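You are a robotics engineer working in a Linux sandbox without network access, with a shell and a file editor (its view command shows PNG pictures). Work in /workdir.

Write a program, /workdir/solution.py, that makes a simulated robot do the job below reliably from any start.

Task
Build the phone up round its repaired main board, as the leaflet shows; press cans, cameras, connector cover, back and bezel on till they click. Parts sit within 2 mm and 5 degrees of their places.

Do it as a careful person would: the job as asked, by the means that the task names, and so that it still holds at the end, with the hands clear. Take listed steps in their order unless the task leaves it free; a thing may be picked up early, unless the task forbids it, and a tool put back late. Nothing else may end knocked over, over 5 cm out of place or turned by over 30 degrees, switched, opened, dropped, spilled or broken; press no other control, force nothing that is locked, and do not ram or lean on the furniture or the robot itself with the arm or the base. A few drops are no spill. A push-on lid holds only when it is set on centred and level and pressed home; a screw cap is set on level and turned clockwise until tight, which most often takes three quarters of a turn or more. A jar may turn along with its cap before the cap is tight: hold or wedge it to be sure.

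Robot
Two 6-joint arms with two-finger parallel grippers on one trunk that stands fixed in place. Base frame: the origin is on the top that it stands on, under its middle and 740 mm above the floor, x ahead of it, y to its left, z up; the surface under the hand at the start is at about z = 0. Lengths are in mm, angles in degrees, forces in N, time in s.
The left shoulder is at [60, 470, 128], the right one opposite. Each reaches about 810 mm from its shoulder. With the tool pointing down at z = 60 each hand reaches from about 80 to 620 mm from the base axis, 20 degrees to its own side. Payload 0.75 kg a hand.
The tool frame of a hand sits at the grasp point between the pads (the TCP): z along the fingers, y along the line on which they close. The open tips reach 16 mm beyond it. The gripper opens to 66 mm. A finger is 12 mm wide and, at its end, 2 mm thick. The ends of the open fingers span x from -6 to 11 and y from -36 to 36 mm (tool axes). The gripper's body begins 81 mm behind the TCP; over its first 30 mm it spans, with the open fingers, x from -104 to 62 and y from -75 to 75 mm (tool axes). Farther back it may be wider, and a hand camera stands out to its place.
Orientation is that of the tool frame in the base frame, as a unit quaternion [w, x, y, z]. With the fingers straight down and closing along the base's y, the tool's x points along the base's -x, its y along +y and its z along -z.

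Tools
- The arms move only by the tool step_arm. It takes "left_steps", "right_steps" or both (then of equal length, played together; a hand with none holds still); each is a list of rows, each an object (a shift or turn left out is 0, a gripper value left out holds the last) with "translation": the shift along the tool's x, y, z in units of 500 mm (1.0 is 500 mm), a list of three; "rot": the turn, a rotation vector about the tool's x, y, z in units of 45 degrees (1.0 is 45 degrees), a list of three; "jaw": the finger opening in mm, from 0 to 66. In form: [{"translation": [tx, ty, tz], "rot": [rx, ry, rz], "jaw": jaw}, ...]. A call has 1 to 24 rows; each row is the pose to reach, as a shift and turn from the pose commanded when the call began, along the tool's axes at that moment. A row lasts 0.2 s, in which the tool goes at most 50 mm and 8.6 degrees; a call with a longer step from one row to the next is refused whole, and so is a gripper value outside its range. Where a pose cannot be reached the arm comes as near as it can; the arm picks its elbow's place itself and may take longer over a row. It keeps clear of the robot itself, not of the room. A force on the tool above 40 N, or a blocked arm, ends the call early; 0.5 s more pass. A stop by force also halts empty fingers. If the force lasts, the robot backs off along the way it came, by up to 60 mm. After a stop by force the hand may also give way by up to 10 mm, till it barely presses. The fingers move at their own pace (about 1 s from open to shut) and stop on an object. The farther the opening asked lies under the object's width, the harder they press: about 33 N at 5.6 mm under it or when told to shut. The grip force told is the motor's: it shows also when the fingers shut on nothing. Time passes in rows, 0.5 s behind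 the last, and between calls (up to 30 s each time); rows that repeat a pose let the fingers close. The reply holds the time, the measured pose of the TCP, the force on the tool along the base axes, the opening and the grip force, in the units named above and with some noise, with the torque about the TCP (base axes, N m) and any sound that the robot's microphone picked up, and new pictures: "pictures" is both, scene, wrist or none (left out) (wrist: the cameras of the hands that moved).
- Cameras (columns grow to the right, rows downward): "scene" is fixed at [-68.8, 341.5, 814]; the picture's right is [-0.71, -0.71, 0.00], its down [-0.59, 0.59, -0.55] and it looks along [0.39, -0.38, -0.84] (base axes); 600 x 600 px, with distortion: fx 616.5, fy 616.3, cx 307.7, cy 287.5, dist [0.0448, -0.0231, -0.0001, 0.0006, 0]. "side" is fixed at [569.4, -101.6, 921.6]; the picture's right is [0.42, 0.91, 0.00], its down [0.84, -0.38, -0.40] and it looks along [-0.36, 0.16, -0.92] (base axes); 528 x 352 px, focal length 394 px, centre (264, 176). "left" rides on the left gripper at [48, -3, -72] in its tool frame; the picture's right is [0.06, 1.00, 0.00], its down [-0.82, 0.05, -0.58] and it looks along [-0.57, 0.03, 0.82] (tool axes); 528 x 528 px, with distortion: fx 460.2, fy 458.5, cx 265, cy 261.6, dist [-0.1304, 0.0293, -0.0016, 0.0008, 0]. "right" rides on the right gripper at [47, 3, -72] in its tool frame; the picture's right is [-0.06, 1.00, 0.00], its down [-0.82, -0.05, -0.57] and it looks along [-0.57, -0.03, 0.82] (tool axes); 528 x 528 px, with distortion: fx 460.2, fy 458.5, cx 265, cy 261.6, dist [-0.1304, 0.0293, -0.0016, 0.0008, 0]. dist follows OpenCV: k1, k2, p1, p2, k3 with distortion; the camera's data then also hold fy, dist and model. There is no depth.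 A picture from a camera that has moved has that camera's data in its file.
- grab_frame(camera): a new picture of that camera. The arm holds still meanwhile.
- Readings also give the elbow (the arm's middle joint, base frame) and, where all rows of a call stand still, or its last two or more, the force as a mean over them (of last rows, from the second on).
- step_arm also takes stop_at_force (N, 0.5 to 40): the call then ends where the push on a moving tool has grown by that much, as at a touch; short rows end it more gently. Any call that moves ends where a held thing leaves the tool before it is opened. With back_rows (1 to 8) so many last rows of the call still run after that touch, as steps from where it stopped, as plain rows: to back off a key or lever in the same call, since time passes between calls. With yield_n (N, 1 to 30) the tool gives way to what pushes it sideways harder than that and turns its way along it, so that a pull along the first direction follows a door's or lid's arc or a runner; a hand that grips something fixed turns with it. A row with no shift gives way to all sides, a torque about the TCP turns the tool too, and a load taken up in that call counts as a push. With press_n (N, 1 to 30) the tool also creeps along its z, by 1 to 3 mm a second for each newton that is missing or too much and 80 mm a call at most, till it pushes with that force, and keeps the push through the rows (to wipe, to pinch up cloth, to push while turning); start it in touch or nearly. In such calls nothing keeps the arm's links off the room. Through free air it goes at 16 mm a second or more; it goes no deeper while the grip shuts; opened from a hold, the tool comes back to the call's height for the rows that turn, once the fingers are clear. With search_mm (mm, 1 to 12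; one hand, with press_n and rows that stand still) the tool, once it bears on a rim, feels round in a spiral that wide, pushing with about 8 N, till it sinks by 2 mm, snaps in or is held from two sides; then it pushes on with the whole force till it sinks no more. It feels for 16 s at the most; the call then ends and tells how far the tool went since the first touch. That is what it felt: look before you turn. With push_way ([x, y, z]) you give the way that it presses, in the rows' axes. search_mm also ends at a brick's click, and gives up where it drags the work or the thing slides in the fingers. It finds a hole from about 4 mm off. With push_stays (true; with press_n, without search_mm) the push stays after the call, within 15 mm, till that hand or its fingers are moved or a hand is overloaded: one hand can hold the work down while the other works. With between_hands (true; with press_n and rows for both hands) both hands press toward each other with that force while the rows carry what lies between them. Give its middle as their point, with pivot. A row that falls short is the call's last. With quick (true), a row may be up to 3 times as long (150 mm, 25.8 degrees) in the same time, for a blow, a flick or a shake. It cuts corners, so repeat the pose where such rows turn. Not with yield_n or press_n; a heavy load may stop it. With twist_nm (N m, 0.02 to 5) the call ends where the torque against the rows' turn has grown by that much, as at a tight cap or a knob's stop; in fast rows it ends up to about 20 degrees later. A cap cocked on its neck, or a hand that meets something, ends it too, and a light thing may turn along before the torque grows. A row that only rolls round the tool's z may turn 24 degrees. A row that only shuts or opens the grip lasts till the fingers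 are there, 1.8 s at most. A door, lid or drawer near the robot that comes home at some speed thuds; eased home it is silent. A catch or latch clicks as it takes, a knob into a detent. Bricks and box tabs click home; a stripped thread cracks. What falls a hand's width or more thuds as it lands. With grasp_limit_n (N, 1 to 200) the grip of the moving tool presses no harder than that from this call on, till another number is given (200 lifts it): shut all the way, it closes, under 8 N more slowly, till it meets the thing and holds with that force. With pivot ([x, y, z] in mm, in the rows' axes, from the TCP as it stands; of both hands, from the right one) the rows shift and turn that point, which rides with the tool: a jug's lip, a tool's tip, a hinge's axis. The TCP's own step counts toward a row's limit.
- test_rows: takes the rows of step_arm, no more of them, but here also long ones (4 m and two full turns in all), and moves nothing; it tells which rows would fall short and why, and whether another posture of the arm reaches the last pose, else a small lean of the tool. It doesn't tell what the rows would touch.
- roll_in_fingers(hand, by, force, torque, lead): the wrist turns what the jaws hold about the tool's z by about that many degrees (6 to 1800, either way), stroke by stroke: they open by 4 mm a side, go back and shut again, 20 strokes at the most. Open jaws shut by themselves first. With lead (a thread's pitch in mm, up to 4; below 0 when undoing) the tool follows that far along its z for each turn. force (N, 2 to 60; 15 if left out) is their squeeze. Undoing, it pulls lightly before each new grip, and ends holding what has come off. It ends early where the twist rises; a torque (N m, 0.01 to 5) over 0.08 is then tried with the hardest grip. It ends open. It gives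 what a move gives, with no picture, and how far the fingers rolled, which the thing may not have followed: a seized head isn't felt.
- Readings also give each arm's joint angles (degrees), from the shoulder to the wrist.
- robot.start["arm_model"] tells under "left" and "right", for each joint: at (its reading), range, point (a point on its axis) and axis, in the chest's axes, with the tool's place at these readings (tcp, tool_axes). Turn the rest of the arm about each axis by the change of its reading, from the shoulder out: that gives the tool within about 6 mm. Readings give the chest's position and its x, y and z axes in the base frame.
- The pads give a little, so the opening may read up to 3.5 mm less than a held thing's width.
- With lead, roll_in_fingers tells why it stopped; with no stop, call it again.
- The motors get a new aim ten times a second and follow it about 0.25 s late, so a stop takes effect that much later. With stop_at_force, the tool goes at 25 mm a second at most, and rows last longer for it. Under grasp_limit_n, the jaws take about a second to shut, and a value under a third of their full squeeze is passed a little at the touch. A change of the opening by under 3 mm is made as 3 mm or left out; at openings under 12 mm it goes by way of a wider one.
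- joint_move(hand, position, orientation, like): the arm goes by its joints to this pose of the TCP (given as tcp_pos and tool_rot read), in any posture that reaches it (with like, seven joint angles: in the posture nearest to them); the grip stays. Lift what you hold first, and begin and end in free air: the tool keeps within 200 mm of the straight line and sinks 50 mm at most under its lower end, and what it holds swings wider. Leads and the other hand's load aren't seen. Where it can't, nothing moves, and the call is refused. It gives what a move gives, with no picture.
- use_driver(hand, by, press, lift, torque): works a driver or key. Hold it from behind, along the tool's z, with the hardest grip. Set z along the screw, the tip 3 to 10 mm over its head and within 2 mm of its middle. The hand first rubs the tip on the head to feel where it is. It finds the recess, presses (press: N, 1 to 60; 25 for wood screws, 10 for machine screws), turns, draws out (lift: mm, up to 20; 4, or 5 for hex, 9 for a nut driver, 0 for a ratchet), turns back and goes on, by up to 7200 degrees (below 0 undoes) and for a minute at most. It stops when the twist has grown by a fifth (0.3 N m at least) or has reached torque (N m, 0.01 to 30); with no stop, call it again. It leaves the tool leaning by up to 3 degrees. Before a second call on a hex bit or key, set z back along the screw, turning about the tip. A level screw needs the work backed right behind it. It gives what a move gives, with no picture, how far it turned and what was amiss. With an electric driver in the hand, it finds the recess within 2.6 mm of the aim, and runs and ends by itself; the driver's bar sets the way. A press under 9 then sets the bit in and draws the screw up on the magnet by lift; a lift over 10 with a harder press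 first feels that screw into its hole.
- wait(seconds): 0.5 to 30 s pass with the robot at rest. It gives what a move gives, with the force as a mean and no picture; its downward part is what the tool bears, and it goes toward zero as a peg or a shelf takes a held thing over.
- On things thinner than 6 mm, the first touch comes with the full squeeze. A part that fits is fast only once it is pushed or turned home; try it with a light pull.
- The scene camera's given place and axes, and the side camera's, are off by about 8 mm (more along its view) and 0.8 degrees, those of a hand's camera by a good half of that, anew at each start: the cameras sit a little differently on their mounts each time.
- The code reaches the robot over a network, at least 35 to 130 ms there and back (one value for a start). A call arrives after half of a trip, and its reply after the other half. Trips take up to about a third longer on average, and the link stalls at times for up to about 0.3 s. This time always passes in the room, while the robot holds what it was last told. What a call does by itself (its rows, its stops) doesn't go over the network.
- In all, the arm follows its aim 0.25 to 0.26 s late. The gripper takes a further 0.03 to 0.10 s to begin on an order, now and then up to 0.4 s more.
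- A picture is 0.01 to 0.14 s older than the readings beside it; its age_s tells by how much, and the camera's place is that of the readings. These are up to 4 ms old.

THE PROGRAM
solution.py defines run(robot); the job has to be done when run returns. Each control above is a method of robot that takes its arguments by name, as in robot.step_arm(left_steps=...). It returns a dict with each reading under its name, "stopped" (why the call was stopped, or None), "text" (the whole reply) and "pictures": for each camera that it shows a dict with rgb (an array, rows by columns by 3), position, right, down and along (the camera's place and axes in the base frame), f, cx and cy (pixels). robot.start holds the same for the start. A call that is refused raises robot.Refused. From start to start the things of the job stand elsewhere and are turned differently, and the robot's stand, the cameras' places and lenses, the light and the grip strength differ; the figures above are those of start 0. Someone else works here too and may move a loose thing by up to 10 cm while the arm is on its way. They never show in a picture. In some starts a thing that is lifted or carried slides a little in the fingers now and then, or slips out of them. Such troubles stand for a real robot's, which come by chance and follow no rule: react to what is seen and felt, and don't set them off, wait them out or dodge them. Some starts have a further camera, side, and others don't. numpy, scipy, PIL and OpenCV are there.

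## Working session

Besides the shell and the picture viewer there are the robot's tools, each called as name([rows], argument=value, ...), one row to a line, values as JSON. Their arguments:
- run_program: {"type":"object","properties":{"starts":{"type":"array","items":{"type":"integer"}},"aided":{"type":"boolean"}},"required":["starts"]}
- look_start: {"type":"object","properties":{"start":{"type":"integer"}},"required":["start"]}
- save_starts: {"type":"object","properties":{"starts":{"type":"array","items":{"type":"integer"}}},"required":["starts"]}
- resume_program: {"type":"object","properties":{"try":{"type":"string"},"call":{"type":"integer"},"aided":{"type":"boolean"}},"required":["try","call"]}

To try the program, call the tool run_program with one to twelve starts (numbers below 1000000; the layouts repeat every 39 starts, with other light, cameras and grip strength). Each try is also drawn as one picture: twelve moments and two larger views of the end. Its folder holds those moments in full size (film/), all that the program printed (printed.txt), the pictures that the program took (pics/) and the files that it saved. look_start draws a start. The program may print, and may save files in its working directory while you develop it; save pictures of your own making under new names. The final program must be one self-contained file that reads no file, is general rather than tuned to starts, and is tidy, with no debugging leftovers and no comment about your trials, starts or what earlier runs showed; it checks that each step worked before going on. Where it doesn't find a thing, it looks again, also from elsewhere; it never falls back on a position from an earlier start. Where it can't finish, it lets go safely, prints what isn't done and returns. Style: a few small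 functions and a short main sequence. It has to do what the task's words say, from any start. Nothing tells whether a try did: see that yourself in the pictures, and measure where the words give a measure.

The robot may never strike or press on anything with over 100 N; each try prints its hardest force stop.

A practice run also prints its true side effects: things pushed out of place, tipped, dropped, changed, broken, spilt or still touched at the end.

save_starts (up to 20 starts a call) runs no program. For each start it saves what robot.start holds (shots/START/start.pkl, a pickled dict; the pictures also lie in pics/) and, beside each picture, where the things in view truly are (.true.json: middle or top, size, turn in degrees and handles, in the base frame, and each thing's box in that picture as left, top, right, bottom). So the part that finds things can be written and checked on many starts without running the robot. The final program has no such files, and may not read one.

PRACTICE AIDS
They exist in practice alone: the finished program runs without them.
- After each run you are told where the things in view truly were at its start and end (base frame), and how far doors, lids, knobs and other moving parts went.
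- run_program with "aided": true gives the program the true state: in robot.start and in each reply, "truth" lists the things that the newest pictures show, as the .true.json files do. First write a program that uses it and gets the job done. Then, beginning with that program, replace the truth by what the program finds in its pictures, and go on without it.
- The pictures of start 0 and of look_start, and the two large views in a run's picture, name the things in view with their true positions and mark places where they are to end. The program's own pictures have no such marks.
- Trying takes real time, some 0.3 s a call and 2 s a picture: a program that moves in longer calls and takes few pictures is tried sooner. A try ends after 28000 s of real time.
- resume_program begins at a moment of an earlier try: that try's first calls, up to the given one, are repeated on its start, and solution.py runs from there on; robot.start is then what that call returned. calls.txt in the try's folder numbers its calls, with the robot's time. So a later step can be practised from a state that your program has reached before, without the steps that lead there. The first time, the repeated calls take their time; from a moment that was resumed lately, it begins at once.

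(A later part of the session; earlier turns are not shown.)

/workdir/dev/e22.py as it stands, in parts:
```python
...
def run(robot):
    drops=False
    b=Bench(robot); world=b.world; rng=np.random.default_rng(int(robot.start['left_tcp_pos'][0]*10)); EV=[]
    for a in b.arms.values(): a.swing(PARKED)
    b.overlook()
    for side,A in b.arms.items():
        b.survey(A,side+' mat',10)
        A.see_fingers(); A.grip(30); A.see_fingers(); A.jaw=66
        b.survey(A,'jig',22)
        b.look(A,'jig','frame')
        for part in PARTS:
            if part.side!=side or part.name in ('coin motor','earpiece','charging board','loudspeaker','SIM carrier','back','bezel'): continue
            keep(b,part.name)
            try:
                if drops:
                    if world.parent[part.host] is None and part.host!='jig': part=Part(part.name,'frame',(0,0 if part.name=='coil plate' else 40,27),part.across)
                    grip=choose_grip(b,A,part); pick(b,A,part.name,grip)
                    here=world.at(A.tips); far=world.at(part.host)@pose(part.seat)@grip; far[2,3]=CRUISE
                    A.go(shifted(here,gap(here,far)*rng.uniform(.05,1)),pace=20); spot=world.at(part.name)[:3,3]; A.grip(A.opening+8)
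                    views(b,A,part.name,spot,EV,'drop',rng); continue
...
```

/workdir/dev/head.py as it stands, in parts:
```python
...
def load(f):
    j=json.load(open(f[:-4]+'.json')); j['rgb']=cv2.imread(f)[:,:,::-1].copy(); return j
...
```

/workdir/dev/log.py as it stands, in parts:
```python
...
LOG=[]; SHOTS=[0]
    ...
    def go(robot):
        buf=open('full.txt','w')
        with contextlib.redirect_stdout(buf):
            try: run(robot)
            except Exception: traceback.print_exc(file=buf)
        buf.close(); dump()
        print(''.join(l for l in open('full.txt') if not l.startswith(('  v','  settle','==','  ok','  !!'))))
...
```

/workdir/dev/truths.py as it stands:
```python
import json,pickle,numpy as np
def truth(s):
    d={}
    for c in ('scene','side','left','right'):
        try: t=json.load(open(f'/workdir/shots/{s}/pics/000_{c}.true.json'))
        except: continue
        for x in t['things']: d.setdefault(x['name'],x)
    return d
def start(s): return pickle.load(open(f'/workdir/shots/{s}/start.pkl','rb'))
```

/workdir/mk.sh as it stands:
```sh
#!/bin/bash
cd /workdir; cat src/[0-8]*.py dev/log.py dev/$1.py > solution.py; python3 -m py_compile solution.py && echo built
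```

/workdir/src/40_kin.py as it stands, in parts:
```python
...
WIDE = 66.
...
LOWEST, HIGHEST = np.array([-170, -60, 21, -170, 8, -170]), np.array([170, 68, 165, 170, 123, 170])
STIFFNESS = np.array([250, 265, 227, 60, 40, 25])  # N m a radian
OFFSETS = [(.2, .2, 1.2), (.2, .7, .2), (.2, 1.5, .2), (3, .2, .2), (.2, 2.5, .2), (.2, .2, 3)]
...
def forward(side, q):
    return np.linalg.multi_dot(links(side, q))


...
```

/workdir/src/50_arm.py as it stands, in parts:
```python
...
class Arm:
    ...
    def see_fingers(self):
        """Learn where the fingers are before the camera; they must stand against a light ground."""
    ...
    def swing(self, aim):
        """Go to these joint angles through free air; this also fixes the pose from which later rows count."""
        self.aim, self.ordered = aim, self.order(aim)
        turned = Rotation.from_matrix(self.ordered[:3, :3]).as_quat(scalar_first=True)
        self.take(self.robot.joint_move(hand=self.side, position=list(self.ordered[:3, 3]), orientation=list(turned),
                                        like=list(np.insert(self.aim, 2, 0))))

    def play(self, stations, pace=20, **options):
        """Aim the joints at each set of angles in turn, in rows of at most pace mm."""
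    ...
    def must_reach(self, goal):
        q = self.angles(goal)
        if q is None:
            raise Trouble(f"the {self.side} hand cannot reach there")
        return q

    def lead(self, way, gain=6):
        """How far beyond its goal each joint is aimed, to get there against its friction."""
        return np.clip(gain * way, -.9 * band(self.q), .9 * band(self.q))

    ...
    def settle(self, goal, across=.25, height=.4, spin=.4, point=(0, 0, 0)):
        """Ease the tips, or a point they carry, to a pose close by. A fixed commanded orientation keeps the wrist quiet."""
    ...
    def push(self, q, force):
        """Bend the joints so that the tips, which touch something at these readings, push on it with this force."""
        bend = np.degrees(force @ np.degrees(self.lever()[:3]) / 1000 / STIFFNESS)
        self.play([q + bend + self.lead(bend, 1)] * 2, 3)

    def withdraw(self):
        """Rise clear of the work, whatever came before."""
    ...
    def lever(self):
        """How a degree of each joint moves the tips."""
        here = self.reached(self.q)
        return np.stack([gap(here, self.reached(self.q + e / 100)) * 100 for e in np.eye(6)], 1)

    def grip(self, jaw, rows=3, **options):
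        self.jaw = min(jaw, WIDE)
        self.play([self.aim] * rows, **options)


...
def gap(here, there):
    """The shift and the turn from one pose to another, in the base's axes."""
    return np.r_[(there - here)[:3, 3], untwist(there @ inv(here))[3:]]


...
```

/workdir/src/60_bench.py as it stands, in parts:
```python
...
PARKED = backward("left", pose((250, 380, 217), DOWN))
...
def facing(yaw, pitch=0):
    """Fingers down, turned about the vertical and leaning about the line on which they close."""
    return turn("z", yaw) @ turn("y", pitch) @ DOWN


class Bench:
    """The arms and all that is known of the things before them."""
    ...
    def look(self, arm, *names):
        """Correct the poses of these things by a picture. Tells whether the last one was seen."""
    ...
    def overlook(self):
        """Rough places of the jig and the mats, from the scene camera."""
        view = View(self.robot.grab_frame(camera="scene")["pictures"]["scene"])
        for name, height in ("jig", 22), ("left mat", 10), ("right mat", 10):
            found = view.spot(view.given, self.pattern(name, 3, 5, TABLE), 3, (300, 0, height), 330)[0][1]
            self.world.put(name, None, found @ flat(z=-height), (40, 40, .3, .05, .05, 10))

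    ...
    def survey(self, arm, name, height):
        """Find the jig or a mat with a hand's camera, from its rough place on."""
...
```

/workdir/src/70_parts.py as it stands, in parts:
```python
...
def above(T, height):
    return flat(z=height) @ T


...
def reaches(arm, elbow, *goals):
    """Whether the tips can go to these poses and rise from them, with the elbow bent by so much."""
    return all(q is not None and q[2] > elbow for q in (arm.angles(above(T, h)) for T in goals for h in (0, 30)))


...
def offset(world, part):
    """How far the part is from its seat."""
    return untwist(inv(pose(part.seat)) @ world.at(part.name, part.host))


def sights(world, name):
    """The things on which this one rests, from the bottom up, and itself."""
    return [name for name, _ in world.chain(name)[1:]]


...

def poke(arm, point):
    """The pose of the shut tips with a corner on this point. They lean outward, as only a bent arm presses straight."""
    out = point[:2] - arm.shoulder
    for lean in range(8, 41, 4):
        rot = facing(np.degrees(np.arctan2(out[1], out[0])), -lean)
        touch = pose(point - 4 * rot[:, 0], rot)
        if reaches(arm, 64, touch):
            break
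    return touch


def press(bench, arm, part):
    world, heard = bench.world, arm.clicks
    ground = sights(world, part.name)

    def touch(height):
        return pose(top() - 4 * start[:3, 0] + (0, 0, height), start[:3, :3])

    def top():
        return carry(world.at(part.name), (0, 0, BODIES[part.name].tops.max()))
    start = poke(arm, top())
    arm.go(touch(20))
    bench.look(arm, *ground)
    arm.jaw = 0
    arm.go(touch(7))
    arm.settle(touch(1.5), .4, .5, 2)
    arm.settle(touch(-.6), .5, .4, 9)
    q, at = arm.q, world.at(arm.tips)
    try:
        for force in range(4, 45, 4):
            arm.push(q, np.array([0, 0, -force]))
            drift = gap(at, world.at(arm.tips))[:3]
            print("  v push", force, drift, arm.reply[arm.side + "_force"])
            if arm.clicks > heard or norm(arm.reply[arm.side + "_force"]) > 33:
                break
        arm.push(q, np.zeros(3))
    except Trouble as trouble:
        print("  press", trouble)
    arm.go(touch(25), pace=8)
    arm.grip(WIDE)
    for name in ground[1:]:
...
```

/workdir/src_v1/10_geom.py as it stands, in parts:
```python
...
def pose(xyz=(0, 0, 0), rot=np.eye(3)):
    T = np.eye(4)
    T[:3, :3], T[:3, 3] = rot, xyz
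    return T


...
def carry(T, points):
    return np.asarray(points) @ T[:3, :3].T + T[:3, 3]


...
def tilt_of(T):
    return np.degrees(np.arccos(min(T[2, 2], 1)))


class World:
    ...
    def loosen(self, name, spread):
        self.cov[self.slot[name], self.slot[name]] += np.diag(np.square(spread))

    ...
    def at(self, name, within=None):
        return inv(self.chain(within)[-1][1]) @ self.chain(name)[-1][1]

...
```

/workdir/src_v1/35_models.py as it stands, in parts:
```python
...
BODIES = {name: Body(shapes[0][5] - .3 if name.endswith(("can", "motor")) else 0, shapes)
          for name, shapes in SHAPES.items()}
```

View /workdir/start0/pics/000_scene.png

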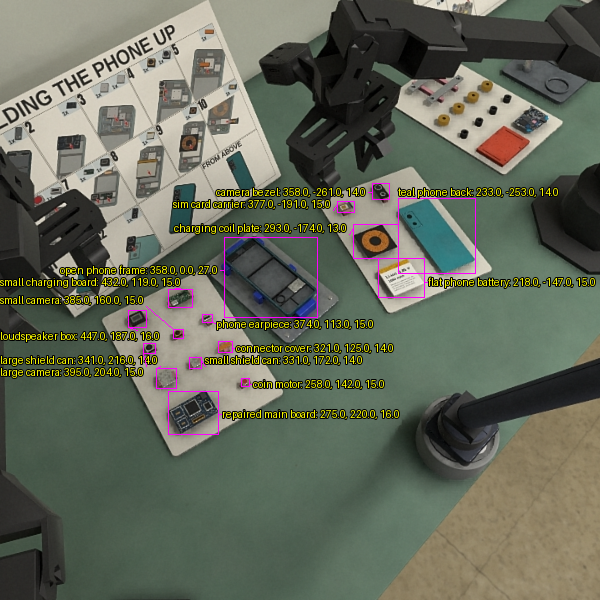

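```bash
cd /workdir && cat > dev/e23.py <<'EOF'
@quiet
def run(robot):
    b=Bench(robot); world=b.world; A=b.arms['left']; rng=np.random.default_rng(int(robot.start['left_tcp_pos'][0]*10))
    for a in b.arms.values(): a.swing(PARKED)
    b.overlook(); b.survey(A,'left mat',10); A.see_fingers(); b.survey(A,'jig',22); b.look(A,'jig','frame')
    A.jaw=0
    for k in range(4):
        p=carry(world.at('frame'),(0,-6,25.1))
        out=p[:2]-A.shoulder; rot=facing(np.degrees(np.arctan2(out[1],out[0]))+rng.uniform(0,50),-rng.uniform(12,30))
        A.swing(A.must_reach(pose(p+(0,0,60),rot))); b.look(A,'jig','frame'); A.go(pose(p+(0,0,15),rot))
        A.go(pose(p+(0,0,0),rot),pace=2); q=A.q
        print('posture',q)
        try:
            for n in range(12):
                F=np.array([0,0,-1.])*rng.uniform(6,18)+np.r_[rng.normal(size=2)*1.5,0]
                bend=np.degrees(F @ np.degrees(A.lever()[:3]) / 1000 / np.array([250,265,227,80,80,25]))
                A.play([q+bend+A.lead(bend,1)]*2,3); A.play([A.aim]*4)
                LOG[-1]['tag']=k; LOG[-1]['J']=A.lever(); LOG[-1]['cmd']=F
        except Trouble as e: print(e)
        A.withdraw()
EOF
./mk.sh e23
```

```text
built
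```

run_program(starts=[1,14,5])

```text
start 1: the program ran to its end; ended at 211 s after 129 calls; force stops 0; side effects: none; picture: runs/030_start1/film.png
truly, at the start (base frame, mm): repaired main board middle [245.0, 223.0, 16.0], turned -103.0 degrees; phone earpiece middle [344.0, 116.0, 15.0], turned -103.0 degrees; coin motor middle [227.0, 145.0, 15.0], turned -103.0 degrees; loudspeaker box middle [416.0, 190.0, 16.0], turned -103.0 degrees; small charging board middle [401.0, 121.0, 15.0], turned -103.0 degrees; flat phone battery middle [242.0, -165.0, 15.0], turned -102.0 degrees; charging coil plate middle [320.0, -182.0, 13.0], turned -102.0 degrees; sim card carrier middle [406.0, -188.0, 15.0], turned -102.0 degrees; large shield can middle [310.0, 218.0, 14.0], turned -103.0 degrees; small shield can middle [300.0, 174.0, 14.0], turned -103.0 degrees; connector cover middle [290.0, 128.0, 14.0], turned -103.0 degrees; large camera middle [364.0, 206.0, 15.0], turned -103.0 degrees; small camera middle [354.0, 163.0, 15.0], turned -103.0 degrees; teal phone back middle [271.0, -269.0, 14.0], turned -102.0 degrees; camera bezel middle [396.0, -259.0, 14.0], turned -102.0 degrees; open phone frame middle [308.0, 0.0, 27.0], turned -90.0 degrees
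truly, at the end (base frame, mm): repaired main board middle [245.0, 223.0, 16.0], turned -103.0 degrees; phone earpiece middle [344.0, 116.0, 15.0], turned -103.0 degrees; coin motor middle [227.0, 145.0, 15.0], turned -103.0 degrees; loudspeaker box middle [416.0, 190.0, 16.0], turned -103.0 degrees; small charging board middle [401.0, 121.0, 15.0], turned -103.0 degrees; flat phone battery middle [242.0, -165.0, 15.0], turned -102.0 degrees; charging coil plate middle [320.0, -182.0, 13.0], turned -102.0 degrees; sim card carrier middle [406.0, -188.0, 15.0], turned -102.0 degrees; large shield can middle [310.0, 218.0, 14.0], turned -103.0 degrees; small shield can middle [300.0, 174.0, 14.0], turned -103.0 degrees; connector cover middle [290.0, 128.0, 14.0], turned -103.0 degrees; large camera middle [364.0, 206.0, 15.0], turned -103.0 degrees; small camera middle [354.0, 163.0, 15.0], turned -103.0 degrees; teal phone back middle [271.0, -269.0, 14.0], turned -102.0 degrees; camera bezel middle [396.0, -259.0, 14.0], turned -102.0 degrees; open phone frame middle [308.0, 0.0, 27.0], turned -90.0 degrees
posture [ 68.19  30.65  84.27 -17.79  54.17  64.12]
posture [63.67 30.39 82.83 -2.68 53.96 23.24]
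posture [ 64.79  24.26  96.76 -12.14  34.66  30.59]
posture [ 67.74  29.61  86.14 -17.29  51.18  59.23]

start 14: the program ran to its end; ended at 224 s after 129 calls; force stops 0; side effects: none; picture: runs/030_start14/film.png
truly, at the start (base frame, mm): repaired main board middle [287.0, 202.0, 16.0], turned -91.0 degrees; phone earpiece middle [405.0, 116.0, 15.0], turned -91.0 degrees; coin motor middle [285.0, 122.0, 15.0], turned -91.0 degrees; loudspeaker box middle [462.0, 202.0, 16.0], turned -91.0 degrees; small charging board middle [460.0, 132.0, 15.0], turned -91.0 degrees; flat phone battery middle [230.0, -252.0, 15.0], turned -63.0 degrees; charging coil plate middle [302.0, -216.0, 13.0], turned -63.0 degrees; sim card carrier middle [372.0, -167.0, 15.0], turned -63.0 degrees; large shield can middle [352.0, 210.0, 14.0], turned -91.0 degrees; small shield can middle [351.0, 165.0, 14.0], turned -91.0 degrees; connector cover middle [350.0, 117.0, 14.0], turned -91.0 degrees; large camera middle [407.0, 209.0, 15.0], turned -91.0 degrees; small camera middle [406.0, 164.0, 15.0], turned -91.0 degrees; teal phone back middle [317.0, -314.0, 14.0], turned -63.0 degrees; camera bezel middle [409.0, -230.0, 14.0], turned -63.0 degrees; open phone frame middle [358.0, -50.0, 27.0], turned -90.0 degrees
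truly, at the end (base frame, mm): repaired main board middle [287.0, 202.0, 16.0], turned -91.0 degrees; phone earpiece middle [405.0, 116.0, 15.0], turned -91.0 degrees; coin motor middle [285.0, 122.0, 15.0], turned -91.0 degrees; loudspeaker box middle [462.0, 202.0, 16.0], turned -91.0 degrees; small charging board middle [460.0, 132.0, 15.0], turned -91.0 degrees; flat phone battery middle [230.0, -252.0, 15.0], turned -63.0 degrees; charging coil plate middle [302.0, -216.0, 13.0], turned -63.0 degrees; sim card carrier middle [372.0, -167.0, 15.0], turned -63.0 degrees; large shield can middle [352.0, 210.0, 14.0], turned -91.0 degrees; small shield can middle [351.0, 165.0, 14.0], turned -91.0 degrees; connector cover middle [350.0, 117.0, 14.0], turned -91.0 degrees; large camera middle [407.0, 209.0, 15.0], turned -91.0 degrees; small camera middle [406.0, 164.0, 15.0], turned -91.0 degrees; teal phone back middle [317.0, -314.0, 14.0], turned -63.0 degrees; camera bezel middle [409.0, -230.0, 14.0], turned -63.0 degrees; open phone frame middle [358.0, -50.0, 27.0], turned -90.0 degrees
posture [ 65.69  46.61  54.63 -15.07  66.26  26.45]
posture [ 68.68  45.49  58.1  -24.83  63.4   50.4 ]
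posture [ 65.08  45.31  57.   -13.56  63.92  19.05]
posture [ 69.76  41.61  67.3  -31.3   53.94  53.25]

start 5: the program ran to its end; ended at 222 s after 129 calls; force stops 0; side effects: none; picture: runs/030_start5/film.png
truly, at the start (base frame, mm): repaired main board middle [215.0, 150.0, 16.0], turned -91.0 degrees; phone earpiece middle [334.0, 66.0, 15.0], turned -91.0 degrees; coin motor middle [214.0, 70.0, 15.0], turned -91.0 degrees; loudspeaker box middle [390.0, 153.0, 16.0], turned -91.0 degrees; small charging board middle [390.0, 83.0, 15.0], turned -91.0 degrees; flat phone battery middle [167.0, -189.0, 15.0], turned -81.0 degrees; charging coil plate middle [246.0, -177.0, 13.0], turned -81.0 degrees; sim card carrier middle [328.0, -151.0, 15.0], turned -81.0 degrees; large shield can middle [280.0, 159.0, 14.0], turned -91.0 degrees; small shield can middle [280.0, 114.0, 14.0], turned -91.0 degrees; connector cover middle [279.0, 66.0, 14.0], turned -91.0 degrees; large camera middle [335.0, 159.0, 15.0], turned -91.0 degrees; small camera middle [335.0, 114.0, 15.0], turned -91.0 degrees; teal phone back middle [232.0, -275.0, 14.0], turned -81.0 degrees; camera bezel middle [345.0, -222.0, 14.0], turned -81.0 degrees; open phone frame middle [308.0, -50.0, 27.0], turned -90.0 degrees
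truly, at the end (base frame, mm): repaired main board middle [215.0, 150.0, 16.0], turned -91.0 degrees; coin motor middle [214.0, 70.0, 15.0], turned -91.0 degrees; loudspeaker box middle [390.0, 153.0, 16.0], turned -91.0 degrees; small charging board middle [390.0, 83.0, 15.0], turned -91.0 degrees; flat phone battery middle [167.0, -189.0, 15.0], turned -81.0 degrees; charging coil plate middle [246.0, -177.0, 13.0], turned -81.0 degrees; sim card carrier middle [328.0, -151.0, 15.0], turned -81.0 degrees; large shield can middle [280.0, 159.0, 14.0], turned -91.0 degrees; small shield can middle [280.0, 114.0, 14.0], turned -91.0 degrees; connector cover middle [279.0, 66.0, 14.0], turned -91.0 degrees; teal phone back middle [232.0, -275.0, 14.0], turned -81.0 degrees; camera bezel middle [345.0, -222.0, 14.0], turned -81.0 degrees; open phone frame middle [308.0, -50.0, 27.0], turned -90.0 degrees; small parts board middle [300.0, 114.0, 7.0], turned -91.0 degrees; wide parts board middle [254.0, -226.0, 7.0], turned -81.0 degrees; phone leaflet middle [547.0, 0.0, 133.0], turned -89.0 degrees
posture [64.39 35.95 73.91  1.09 52.31 -4.2 ]
posture [ 71.81  34.86  79.31 -27.21  47.78  55.84]
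posture [ 68.62  37.61  71.55 -13.22  55.68  37.51]
posture [ 72.08  35.94  77.14 -27.4   51.08  59.58]
```

```bash
cd /workdir && cat > dev/press2.py <<'EOF'
exec(open('/workdir/dev/head.py').read())
E=[];T=[];C=[]
for d in sorted(glob.glob('/workdir/runs/030_*')):
    L=[l for l in pickle.load(open(d+'/log.pkl','rb')) if 'tag' in l]
    for l in L:
        q=l['q']; T0=forward('left',q)
        J=np.stack([gap(T0,forward('left',q+e/100))*100 for e in np.eye(6)],1)
        tau=np.degrees(J[:3]).T@np.array(l['F'])/1000+J[3:].T@np.array(l['M'])
        E.append(l['aim']-q); T.append(-tau); C.append(l['cmd'])
        if d.endswith('14') and l['tag']<2: print(l['cmd'],np.array(l['F']),np.array(l['M']),E[-1],T[-1],l['tips'][:3,3])
E,T=np.array(E),np.array(T)
for j in range(6):
    A=np.c_[np.radians(E[:,j]),np.ones(len(E))]; c=np.linalg.lstsq(A,T[:,j],rcond=None)[0]
    B=np.c_[T[:,j],np.ones(len(E))]; c2=np.linalg.lstsq(B,np.radians(E[:,j]),rcond=None)[0]
    print(j,c,1/c2[0],np.std(T[:,j]-A@c),np.std(T[:,j]))
EOF
python dev/press2.py
```

```text
[ -1.2    0.22 -11.33] [ 2.8 -2.7 11.7] [-0.44  0.04 -0.05] [ 0.19  2.62  0.89  0.6   0.72 -0.18] [ 0.64  7.67  5.23  0.64  1.52 -0.09] [332.8  -66.07  25.4 ]
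[  0.89   1.39 -10.26] [ 3.3 -9.4 12.8] [0.05 0.22 0.1 ] [-0.32  2.46  0.9  -0.23  0.63  0.12] [-0.88  8.36  6.65  0.33  2.3  -0.1 ] [332.63 -66.15  25.52]
[  2.29   0.05 -12.52] [-4.3  5.8 10.5] [-0.57  0.12 -0.06] [-0.47  2.7   0.99 -0.18  0.4  -0.11] [-0.64  6.11  2.25 -0.17 -0.45 -0.13] [332.66 -66.08  25.53]
[  0.48  -0.3  -14.86] [ 0.7 -2.3 15.6] [-0.19  0.2   0.1 ] [-0.02  3.04  1.2   0.    0.56  0.  ] [-0.2   9.59  5.94  0.4   1.16 -0.17] [332.69 -66.01  25.48]
[  3.94   3.23 -12.74] [  5.7 -21.6  19.3] [0.11 0.56 0.21] [-0.83  2.86  0.99 -0.72  0.92 -0.17] [-3.03 13.09 11.68 -0.05  4.78 -0.22] [332.67 -66.02  25.48]
[-2.58  0.21 -8.62] [-0.7  8.2  7.6] [-0.5   0.   -0.09] [ 0.33  2.24  0.8   0.73  0.44 -0.26] [ 1.91  4.31  1.07  0.58 -0.8  -0.07] [332.43 -65.74  25.47]
[-1.44  0.8  -8.5 ] [1.3 1.2 9.2] [-0.29 -0.04 -0.05] [ 0.16  2.23  0.79  0.55  0.45 -0.28] [ 0.98  5.71  3.23  0.65  0.5  -0.04] [332.43 -65.74  25.47]
[ -0.57   1.87 -14.75] [ 1.1 -2.8 15.7] [-0.35  0.11  0.05] [-0.15  3.2   1.08  0.39  1.01 -0.17] [-0.18  9.88  6.31  0.49  1.46 -0.16] [332.47 -65.47  25.43]
[ 2.05 -1.13 -8.  ] [-4.8  4.4  9.3] [0.33 0.25 0.15] [-0.32  2.07  0.36 -0.23 -0.14  0.09] [-1.09  4.61  1.23 -0.2  -1.18 -0.07] [332.53 -65.5   25.47]
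[-0.77  0.06 -9.44] [-2.7  8.1  9.1] [-0.49 -0.06 -0.08] [ 0.16  2.57  0.32  0.35  0.78 -0.12] [ 0.84  5.15  1.41  0.37 -0.83 -0.07] [332.49 -65.41  25.37]
[ -3.71   0.57 -11.88] [ 3.2 -0.2 13.7] [-0.08  0.15  0.04] [ 0.5   2.75  1.05  0.71  0.38 -0.1 ] [ 1.65  8.28  4.98  0.98  0.76 -0.08] [331.81 -64.54  25.41]
[ -0.97   2.05 -14.24] [-0.2  1.9 13.9] [-0.47  0.04 -0.01] [-0.07  3.22  0.95  0.32  0.82 -0.1 ] [ 0.43  8.51  4.62  0.51  0.57 -0.14] [331.78 -64.55  25.43]
[ -3.62   0.91 -13.02] [ 3.2  0.4 13.3] [-0.59 -0.1  -0.15] [0.54 2.97 1.16 0.8  1.01 0.16] [ 1.65  8.56  5.3   1.4   1.12 -0.11] [333.76 -66.1   26.31]
[ -1.19   0.35 -16.97] [ 5.6 -4.7 16.2] [-0.65  0.27 -0.05] [ 0.19  3.56  1.14  0.96  1.13 -0.34] [ 1.56 10.67  7.62  1.4   2.22 -0.26] [333.65 -65.81  26.32]
[ 2.1   1.45 -6.31] [-3.2  3.   6.9] [-0.29  0.05 -0.08] [-0.54  1.84  0.36 -0.18  0.53  0.09] [-0.91  4.02  1.59 -0.   -0.17 -0.06] [333.39 -65.58  26.39]
[-0.69  1.41 -9.32] [  2.8 -10.1  13.5] [0.09 0.2  0.11] [-0.03  2.55  0.64  0.35  0.79  0.05] [-1.3   8.73  7.04  0.82  2.36 -0.08] [333.25 -65.54  26.26]
[ 2.12 -1.83 -6.18] [ 0.5 -4.3  8.5] [0.3  0.24 0.17] [-0.26  1.52  0.4  -0.12 -0.13  0.14] [-0.8   5.04  3.57  0.36  0.77 -0.04] [334.12 -67.02  26.42]
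[-2.1  -0.97 -9.04] [  7.9 -14.9  14. ] [-0.14  0.25  0.02] [0.42 2.42 0.55 0.73 0.83 0.11] [-0.07  9.77  9.01  1.35  3.72 -0.1 ] [333.98 -66.77  26.29]
[-0.79 -0.13 -7.06] [-2.4 13.3  5.8] [-0.48 -0.01 -0.18] [ 0.16  2.03  0.44  0.4   0.29 -0.04] [ 2.35  2.8  -0.92  0.49 -1.95 -0.05] [333.12 -65.3   26.51]
[ 0.49  0.14 -7.89] [  4.7 -14.7  14. ] [0.18 0.31 0.14] [-0.21  2.34  0.21  0.36  0.6  -0.2 ] [-1.58  9.31  8.34  0.89  3.22 -0.07] [333.09 -65.29  26.31]
[ -1.09   0.95 -12.54] [ 3.8 -7.4 14.3] [-0.12  0.13  0.11] [ 0.11  3.08  0.69  0.58  0.9  -0.1 ] [-0.    9.24  6.99  1.14  2.11 -0.16] [333.05 -65.02  26.35]
[  0.45  -1.61 -17.64] [  7.5 -17.2  21.9] [0.05 0.54 0.2 ] [ 0.02  3.7   0.86  0.8   0.72 -0.19] [-0.76 14.31 11.9   1.53  4.12 -0.2 ] [333.1  -65.08  26.31]
[ -0.44   0.42 -10.97] [-2.4  9.5  9.1] [-0.57  0.01 -0.17] [-0.03  2.72  0.79  0.56  0.37 -0.2 ] [ 1.28  5.12  1.16  0.52 -1.04 -0.1 ] [333.   -64.86  26.36]
[-1.45 -0.07 -6.06] [-4.  16.6  3.4] [-0.42 -0.07 -0.13] [ 0.27  1.56  0.85  0.29 -0.31 -0.04] [ 2.5   1.03 -2.67  0.27 -2.8  -0.06] [332.96 -65.02  26.48]
0 [170.47   0.06] 263.02549094580655 0.6180976268024612 1.0419730908520537
1 [221.21  -1.68] 332.50721594585326 1.5061080486786227 2.6032485002695323
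2 [299.34   1.27] 1086.3614009209227 2.634555007750194 3.0952971808448217
3 [67.39  0.11] 83.962081500265 0.24793246200957986 0.5580490681303567
4 [175.82  -0.31] 372.2794870831844 1.0841184611520551 1.4923791392022623
5 [ 9.09 -0.01] 87.03842832046972 0.0830736517788108 0.08778320761214752
```

```bash
cd /workdir && python - <<'EOF'
import re
p='src/50_arm.py'; s=open(p).read()
p2='src/40_kin.py'; k=open(p2).read()
k=k.replace("STIFFNESS = np.array([250, 265, 227, 60, 40, 25])","STIFFNESS = np.array([250, 265, 227, 80, 80, 40])"); open(p2,'w').write(k)
p='src/70_parts.py'; s=open(p).read()
a=s.index('def poke'); b=s.index('WALL = ')
s=s[:a]+'''def poke(arm, point):
    """The pose of the shut tips on this point, as upright as a well bent arm allows."""
    out = point[:2] - arm.shoulder
    for lean in range(0, 41, 4):
        rot = facing(np.degrees(np.arctan2(out[1], out[0])), -lean)
        touch = pose(point - min(lean, 4) * rot[:, 0], rot)
        if reaches(arm, ELBOW[0], touch):
            break
    return touch


ELBOW = [50]


def press(bench, arm, part):
    world, heard = bench.world, arm.clicks
    ground = sights(world, part.name)

    def touch(height):
        return above(poke(arm, carry(world.at(part.name), (0, 0, BODIES[part.name].tops.max()))), height)
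    arm.go(touch(20))
    bench.look(arm, *ground)
    arm.jaw = 0
    arm.go(touch(7))
    arm.settle(touch(.7), .4, .4, 2)
    q, at = arm.q, world.at(arm.tips)
    try:
        for force in range(4, 33, 4):
            arm.push(q, np.array([0, 0, -force]))
            drift = gap(at, world.at(arm.tips))[:3]
            print("  v push", force, drift, arm.reply[arm.side + "_force"])
            if arm.clicks > heard or norm(arm.reply[arm.side + "_force"]) > 33:
                break
        arm.push(q, np.zeros(3))
    except Trouble as trouble:
        print("  press", trouble)
    arm.go(touch(25), pace=8)
    arm.grip(WIDE)
    for name in ground[1:]:
        world.loosen(name, (.5, .5, .7 * (name == part.name), 0, 0, .7))
    seen = bench.look(arm, *ground)
    print("  ok" if arm.clicks > heard else "BAD", "pressed", part.name, force, "q2 %.0f lean %.0f" % (q[2], 180 - tilt_of(at)), drift, seen, offset(world, part))


'''+s[b:]
open(p,'w').write(s)
s=open('dev/e22.py').read()
s=s.replace("('coin motor','earpiece','charging board','loudspeaker','SIM carrier','back','bezel')","('coin motor','earpiece','charging board','loudspeaker','SIM carrier','back','bezel','battery','coil plate')").replace("for side,A in b.arms.items():\n        b.survey","for side,A in list(b.arms.items())[:1]:\n        b.survey")
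open('dev/e24.py','w').write(s)
EOF
./mk.sh e24
```

```text
built
```

run_program(starts=[1,14,5,31,20,7])

```text
start 1: the program ran to its end; ended at 479 s after 319 calls; force stops 0; side effects: none; picture: runs/031_start1/film.png
truly, at the start (base frame, mm): repaired main board middle [245.0, 223.0, 16.0], turned -103.0 degrees; phone earpiece middle [344.0, 116.0, 15.0], turned -103.0 degrees; coin motor middle [227.0, 145.0, 15.0], turned -103.0 degrees; loudspeaker box middle [416.0, 190.0, 16.0], turned -103.0 degrees; small charging board middle [401.0, 121.0, 15.0], turned -103.0 degrees; flat phone battery middle [242.0, -165.0, 15.0], turned -102.0 degrees; charging coil plate middle [320.0, -182.0, 13.0], turned -102.0 degrees; sim card carrier middle [406.0, -188.0, 15.0], turned -102.0 degrees; large shield can middle [310.0, 218.0, 14.0], turned -103.0 degrees; small shield can middle [300.0, 174.0, 14.0], turned -103.0 degrees; connector cover middle [290.0, 128.0, 14.0], turned -103.0 degrees; large camera middle [364.0, 206.0, 15.0], turned -103.0 degrees; small camera middle [354.0, 163.0, 15.0], turned -103.0 degrees; teal phone back middle [271.0, -269.0, 14.0], turned -102.0 degrees; camera bezel middle [396.0, -259.0, 14.0], turned -102.0 degrees; open phone frame middle [308.0, 0.0, 27.0], turned -90.0 degrees
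truly, at the end (base frame, mm): repaired main board middle [348.0, 1.0, 28.0], turned -90.0 degrees; phone earpiece middle [344.0, 116.0, 15.0], turned -103.0 degrees; coin motor middle [227.0, 145.0, 15.0], turned -103.0 degrees; loudspeaker box middle [416.0, 190.0, 16.0], turned -103.0 degrees; small charging board middle [401.0, 121.0, 15.0], turned -103.0 degrees; flat phone battery middle [242.0, -165.0, 15.0], turned -102.0 degrees; charging coil plate middle [320.0, -182.0, 13.0], turned -102.0 degrees; sim card carrier middle [406.0, -188.0, 15.0], turned -102.0 degrees; large shield can middle [353.0, 0.0, 27.0], turned -90.0 degrees; small shield can middle [344.0, -19.0, 27.0], turned -90.0 degrees; connector cover middle [335.0, 0.0, 27.0], turned -90.0 degrees; large camera middle [357.0, 20.0, 28.0], turned -90.0 degrees; small camera middle [340.0, 20.0, 28.0], turned -90.0 degrees; teal phone back middle [271.0, -269.0, 14.0], turned -102.0 degrees; camera bezel middle [396.0, -259.0, 14.0], turned -102.0 degrees; black spacer middle [293.0, -477.0, 10.0], turned -90.0 degrees
  slid small can [-0.04  0.   -1.14  0.05 -0.42 -0.02]

start 14: the program ran to its end; ended at 525 s after 333 calls; force stops 1, the hardest at 40 N; side effects: none; picture: runs/031_start14/film.png
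truly, at the start (base frame, mm): repaired main board middle [287.0, 202.0, 16.0], turned -91.0 degrees; phone earpiece middle [405.0, 116.0, 15.0], turned -91.0 degrees; coin motor middle [285.0, 122.0, 15.0], turned -91.0 degrees; loudspeaker box middle [462.0, 202.0, 16.0], turned -91.0 degrees; small charging board middle [460.0, 132.0, 15.0], turned -91.0 degrees; flat phone battery middle [230.0, -252.0, 15.0], turned -63.0 degrees; charging coil plate middle [302.0, -216.0, 13.0], turned -63.0 degrees; sim card carrier middle [372.0, -167.0, 15.0], turned -63.0 degrees; large shield can middle [352.0, 210.0, 14.0], turned -91.0 degrees; small shield can middle [351.0, 165.0, 14.0], turned -91.0 degrees; connector cover middle [350.0, 117.0, 14.0], turned -91.0 degrees; large camera middle [407.0, 209.0, 15.0], turned -91.0 degrees; small camera middle [406.0, 164.0, 15.0], turned -91.0 degrees; teal phone back middle [317.0, -314.0, 14.0], turned -63.0 degrees; camera bezel middle [409.0, -230.0, 14.0], turned -63.0 degrees; open phone frame middle [358.0, -50.0, 27.0], turned -90.0 degrees
truly, at the end (base frame, mm): repaired main board middle [398.0, -49.0, 28.0], turned -90.0 degrees; phone earpiece middle [404.0, 116.0, 15.0], turned -91.0 degrees; coin motor middle [284.0, 122.0, 15.0], turned -91.0 degrees; loudspeaker box middle [461.0, 202.0, 16.0], turned -91.0 degrees; small charging board middle [460.0, 133.0, 15.0], turned -91.0 degrees; flat phone battery middle [230.0, -252.0, 15.0], turned -63.0 degrees; charging coil plate middle [302.0, -216.0, 13.0], turned -63.0 degrees; sim card carrier middle [372.0, -167.0, 15.0], turned -63.0 degrees; large shield can middle [403.0, -50.0, 27.0], turned -91.0 degrees; small shield can middle [394.0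, -69.0, 29.0], turned -94.0 degrees; connector cover middle [385.0, -50.0, 29.0], turned -89.0 degrees; large camera middle [407.0, -30.0, 30.0], turned -89.0 degrees; small camera middle [390.0, -30.0, 28.0], turned -90.0 degrees; teal phone back middle [317.0, -314.0, 14.0], turned -63.0 degrees; camera bezel middle [409.0, -230.0, 14.0], turned -63.0 degrees; wide parts board middle [324.0, -261.0, 7.0], turned -63.0 degrees
  slid small can [-0.04  0.01 -2.12 -0.26 -0.65  0.05]
BAD placed small can drop 1.2 [0.57 1.31 3.42] [ 0.13 -0.02 -0.37  0.15  0.41 -0.19] True [ 0.27 -0.19  0.16  0.68  0.2  -4.  ]
BAD pressed small can 24 q2 59 lean 28 [-1.37  3.46 -1.89] True [ 0.21  0.02  0.42  0.23  0.41 -3.88]
  press stopped in row 4 (left hand): the force on the tool passed its limit at 40 N (the readings are from after the stop)
BAD pressed large camera 28 q2 57 lean 20 [-0.47  1.43 -1.  ] True [-0.17 -0.22  0.06 -0.45  0.82 -0.6 ]
BAD pressed connector cover 24 q2 55 lean 20 [-0.01  1.94 -1.64] True [ 0.1   0.48  0.5  -0.14  0.17  0.88]

start 5: the program ran to its end; ended at 517 s after 329 calls; force stops 0; side effects: none; picture: runs/031_start5/film.png
truly, at the start (base frame, mm): repaired main board middle [215.0, 150.0, 16.0], turned -91.0 degrees; phone earpiece middle [334.0, 66.0, 15.0], turned -91.0 degrees; coin motor middle [214.0, 70.0, 15.0], turned -91.0 degrees; loudspeaker box middle [390.0, 153.0, 16.0], turned -91.0 degrees; small charging board middle [390.0, 83.0, 15.0], turned -91.0 degrees; flat phone battery middle [167.0, -189.0, 15.0], turned -81.0 degrees; charging coil plate middle [246.0, -177.0, 13.0], turned -81.0 degrees; sim card carrier middle [328.0, -151.0, 15.0], turned -81.0 degrees; large shield can middle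 [280.0, 159.0, 14.0], turned -91.0 degrees; small shield can middle [280.0, 114.0, 14.0], turned -91.0 degrees; connector cover middle [279.0, 66.0, 14.0], turned -91.0 degrees; large camera middle [335.0, 159.0, 15.0], turned -91.0 degrees; small camera middle [335.0, 114.0, 15.0], turned -91.0 degrees; teal phone back middle [232.0, -275.0, 14.0], turned -81.0 degrees; camera bezel middle [345.0, -222.0, 14.0], turned -81.0 degrees; open phone frame middle [308.0, -50.0, 27.0], turned -90.0 degrees
truly, at the end (base frame, mm): repaired main board middle [348.0, -49.0, 28.0], turned -90.0 degrees; phone earpiece middle [334.0, 66.0, 15.0], turned -91.0 degrees; coin motor middle [214.0, 70.0, 15.0], turned -91.0 degrees; loudspeaker box middle [390.0, 153.0, 16.0], turned -91.0 degrees; small charging board middle [390.0, 83.0, 15.0], turned -91.0 degrees; flat phone battery middle [167.0, -189.0, 15.0], turned -81.0 degrees; charging coil plate middle [246.0, -177.0, 13.0], turned -81.0 degrees; sim card carrier middle [328.0, -151.0, 15.0], turned -81.0 degrees; large shield can middle [353.0, -50.0, 27.0], turned -88.0 degrees; small shield can middle [344.0, -69.0, 27.0], turned -90.0 degrees; connector cover middle [335.0, -50.0, 27.0], turned -90.0 degrees; large camera middle [357.0, -30.0, 28.0], turned -90.0 degrees; small camera middle [340.0, -30.0, 28.0], turned -90.0 degrees; teal phone back middle [232.0, -275.0, 14.0], turned -81.0 degrees; camera bezel middle [345.0, -222.0, 14.0], turned -81.0 degrees; black spacer middle [293.0, -527.0, 10.0], turned -90.0 degrees
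  slid large camera [-0.06  0.02 -2.21  0.65 -0.52  0.03]
  slid small camera [-0.04 -0.   -1.43 -0.13  0.34  0.12]

start 31: the program ran to its end; ended at 520 s after 327 calls; force stops 1, the hardest at 40 N; side effects: none; picture: runs/031_start31/film.png
truly, at the start (base frame, mm): repaired main board middle [180.0, 137.0, 16.0], turned -69.0 degrees; phone earpiece middle [322.0, 102.0, 15.0], turned -69.0 degrees; coin motor middle [209.0, 62.0, 15.0], turned -69.0 degrees; loudspeaker box middle [342.0, 204.0, 16.0], turned -69.0 degrees; small charging board middle [367.0, 139.0, 15.0], turned -69.0 degrees; flat phone battery middle [225.0, -228.0, 15.0], turned -78.0 degrees; charging coil plate middle [303.0, -211.0, 13.0], turned -78.0 degrees; sim card carrier middle [383.0, -181.0, 15.0], turned -78.0 degrees; large shield can middle [237.0, 169.0, 14.0], turned -69.0 degrees; small shield can middle [253.0, 127.0, 14.0], turned -69.0 degrees; connector cover middle [270.0, 83.0, 14.0], turned -69.0 degrees; large camera middle [288.0, 189.0, 15.0], turned -69.0 degrees; small camera middle [305.0, 147.0, 15.0], turned -69.0 degrees; teal phone back middle [294.0, -310.0, 14.0], turned -78.0 degrees; camera bezel middle [404.0, -250.0, 14.0], turned -78.0 degrees; open phone frame middle [308.0, -50.0, 27.0], turned -90.0 degrees
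truly, at the end (base frame, mm): repaired main board middle [348.0, -49.0, 28.0], turned -90.0 degrees; phone earpiece middle [322.0, 102.0, 15.0], turned -69.0 degrees; coin motor middle [209.0, 62.0, 15.0], turned -69.0 degrees; loudspeaker box middle [342.0, 204.0, 16.0], turned -69.0 degrees; small charging board middle [367.0, 139.0, 15.0], turned -69.0 degrees; flat phone battery middle [225.0, -228.0, 15.0], turned -78.0 degrees; charging coil plate middle [303.0, -211.0, 13.0], turned -78.0 degrees; sim card carrier middle [383.0, -181.0, 15.0], turned -78.0 degrees; large shield can middle [353.0, -50.0, 27.0], turned -90.0 degrees; small shield can middle [344.0, -69.0, 27.0], turned -89.0 degrees; connector cover middle [335.0, -50.0, 27.0], turned -90.0 degrees; large camera middle [357.0, -30.0, 28.0], turned -90.0 degrees; small camera middle [340.0, -30.0, 28.0], turned -90.0 degrees; teal phone back middle [294.0, -310.0, 14.0], turned -78.0 degrees; camera bezel middle [404.0, -250.0, 14.0], turned -78.0 degrees; wide parts board middle [313.0, -260.0, 7.0], turned -78.0 degrees
  slid large camera [-0.06  0.01 -2.34  0.5  -0.37 -0.01]
  press stopped in row 4 (left hand): the force on the tool passed its limit at 40 N (the readings are from after the stop)

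start 20: the program ran to its end; ended at 498 s after 317 calls; force stops 0; side effects: none; picture: runs/031_start20/film.png
truly, at the start (base frame, mm): repaired main board middle [200.0, 190.0, 16.0], turned -75.0 degrees; phone earpiece middle [337.0, 140.0, 15.0], turned -75.0 degrees; coin motor middle [221.0, 113.0, 15.0], turned -75.0 degrees; loudspeaker box middle [368.0, 239.0, 16.0], turned -75.0 degrees; small charging board middle [386.0, 172.0, 15.0], turned -75.0 degrees; flat phone battery middle [235.0, -222.0, 15.0], turned -57.0 degrees; charging coil plate middle [302.0, -178.0, 13.0], turned -57.0 degrees; sim card carrier middle [367.0, -122.0, 15.0], turned -57.0 degrees; large shield can middle [261.0, 216.0, 14.0], turned -75.0 degrees; small shield can middle [272.0, 173.0, 14.0], turned -75.0 degrees; connector cover middle [284.0, 126.0, 14.0], turned -75.0 degrees; large camera middle [314.0, 230.0, 15.0], turned -75.0 degrees; small camera middle [325.0, 187.0, 15.0], turned -75.0 degrees; teal phone back middle [328.0, -274.0, 14.0], turned -57.0 degrees; camera bezel middle [410.0, -180.0, 14.0], turned -57.0 degrees; open phone frame middle [358.0, 0.0, 27.0], turned -90.0 degrees
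truly, at the end (base frame, mm): repaired main board middle [398.0, 1.0, 28.0], turned -90.0 degrees; phone earpiece middle [337.0, 140.0, 15.0], turned -75.0 degrees; coin motor middle [221.0, 113.0, 15.0], turned -75.0 degrees; loudspeaker box middle [368.0, 239.0, 16.0], turned -75.0 degrees; small charging board middle [386.0, 172.0, 15.0], turned -75.0 degrees; flat phone battery middle [235.0, -222.0, 15.0], turned -57.0 degrees; charging coil plate middle [302.0, -178.0, 13.0], turned -57.0 degrees; sim card carrier middle [367.0, -122.0, 15.0], turned -57.0 degrees; large shield can middle [403.0, 0.0, 27.0], turned -89.0 degrees; small shield can middle [394.0, -19.0, 27.0], turned -90.0 degrees; connector cover middle [385.0, 0.0, 29.0], turned -89.0 degrees; large camera middle [407.0, 20.0, 28.0], turned -90.0 degrees; small camera middle [390.0, 20.0, 28.0], turned -90.0 degrees; teal phone back middle [328.0, -274.0, 14.0], turned -57.0 degrees; camera bezel middle [410.0, -180.0, 14.0], turned -57.0 degrees; small heat pad middle [275.0, -503.0, 10.0], turned -90.0 degrees
  regrip main board [ 1.25 -0.9   0.24  0.04 -0.08  0.09] 37.5
BAD pressed connector cover 20 q2 61 lean 12 [-0.91  1.41 -0.99] True [-0.08 -0.03  0.09  0.17 -0.02  0.59]

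start 7: the program ran to its end; ended at 542 s after 340 calls; force stops 0; side effects: none; picture: runs/031_start7/film.png
truly, at the start (base frame, mm): repaired main board middle [219.0, 160.0, 16.0], turned -95.0 degrees; phone earpiece middle [331.0, 68.0, 15.0], turned -95.0 degrees; loudspeaker box middle [393.0, 151.0, 16.0], turned -95.0 degrees; small charging board middle [388.0, 81.0, 15.0], turned -95.0 degrees; flat phone battery middle [216.0, -193.0, 15.0], turned -102.0 degrees; charging coil plate middle [295.0, -209.0, 13.0], turned -102.0 degrees; sim card carrier middle [380.0, -215.0, 15.0], turned -102.0 degrees; large shield can middle [284.0, 165.0, 14.0], turned -95.0 degrees; small shield can middle [281.0, 120.0, 14.0], turned -95.0 degrees; connector cover middle [277.0, 72.0, 14.0], turned -95.0 degrees; large camera middle [339.0, 160.0, 15.0], turned -95.0 degrees; small camera middle [335.0, 115.0, 15.0], turned -95.0 degrees; teal phone back middle [246.0, -296.0, 14.0], turned -102.0 degrees; camera bezel middle [370.0, -287.0, 14.0], turned -102.0 degrees; open phone frame middle [358.0, -50.0, 27.0], turned -90.0 degrees; small parts board middle [300.0, 118.0, 7.0], turned -95.0 degrees
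truly, at the end (base frame, mm): repaired main board middle [398.0, -49.0, 28.0], turned -90.0 degrees; phone earpiece middle [331.0, 68.0, 15.0], turned -95.0 degrees; coin motor middle [212.0, 80.0, 15.0], turned -95.0 degrees; loudspeaker box middle [393.0, 151.0, 16.0], turned -95.0 degrees; small charging board middle [388.0, 81.0, 15.0], turned -95.0 degrees; flat phone battery middle [216.0, -193.0, 15.0], turned -102.0 degrees; charging coil plate middle [295.0, -209.0, 13.0], turned -102.0 degrees; sim card carrier middle [380.0, -215.0, 15.0], turned -102.0 degrees; large shield can middle [403.0, -50.0, 27.0], turned -91.0 degrees; small shield can middle [394.0, -69.0, 27.0], turned -90.0 degrees; connector cover middle [385.0, -50.0, 27.0], turned -91.0 degrees; large camera middle [407.0, -30.0, 28.0], turned -91.0 degrees; small camera middle [390.0, -30.0, 28.0], turned -91.0 degrees; teal phone back middle [246.0, -296.0, 14.0], turned -102.0 degrees; camera bezel middle [370.0, -287.0, 14.0], turned -102.0 degrees; wide parts board middle [284.0, -258.0, 7.0], turned -102.0 degrees
```

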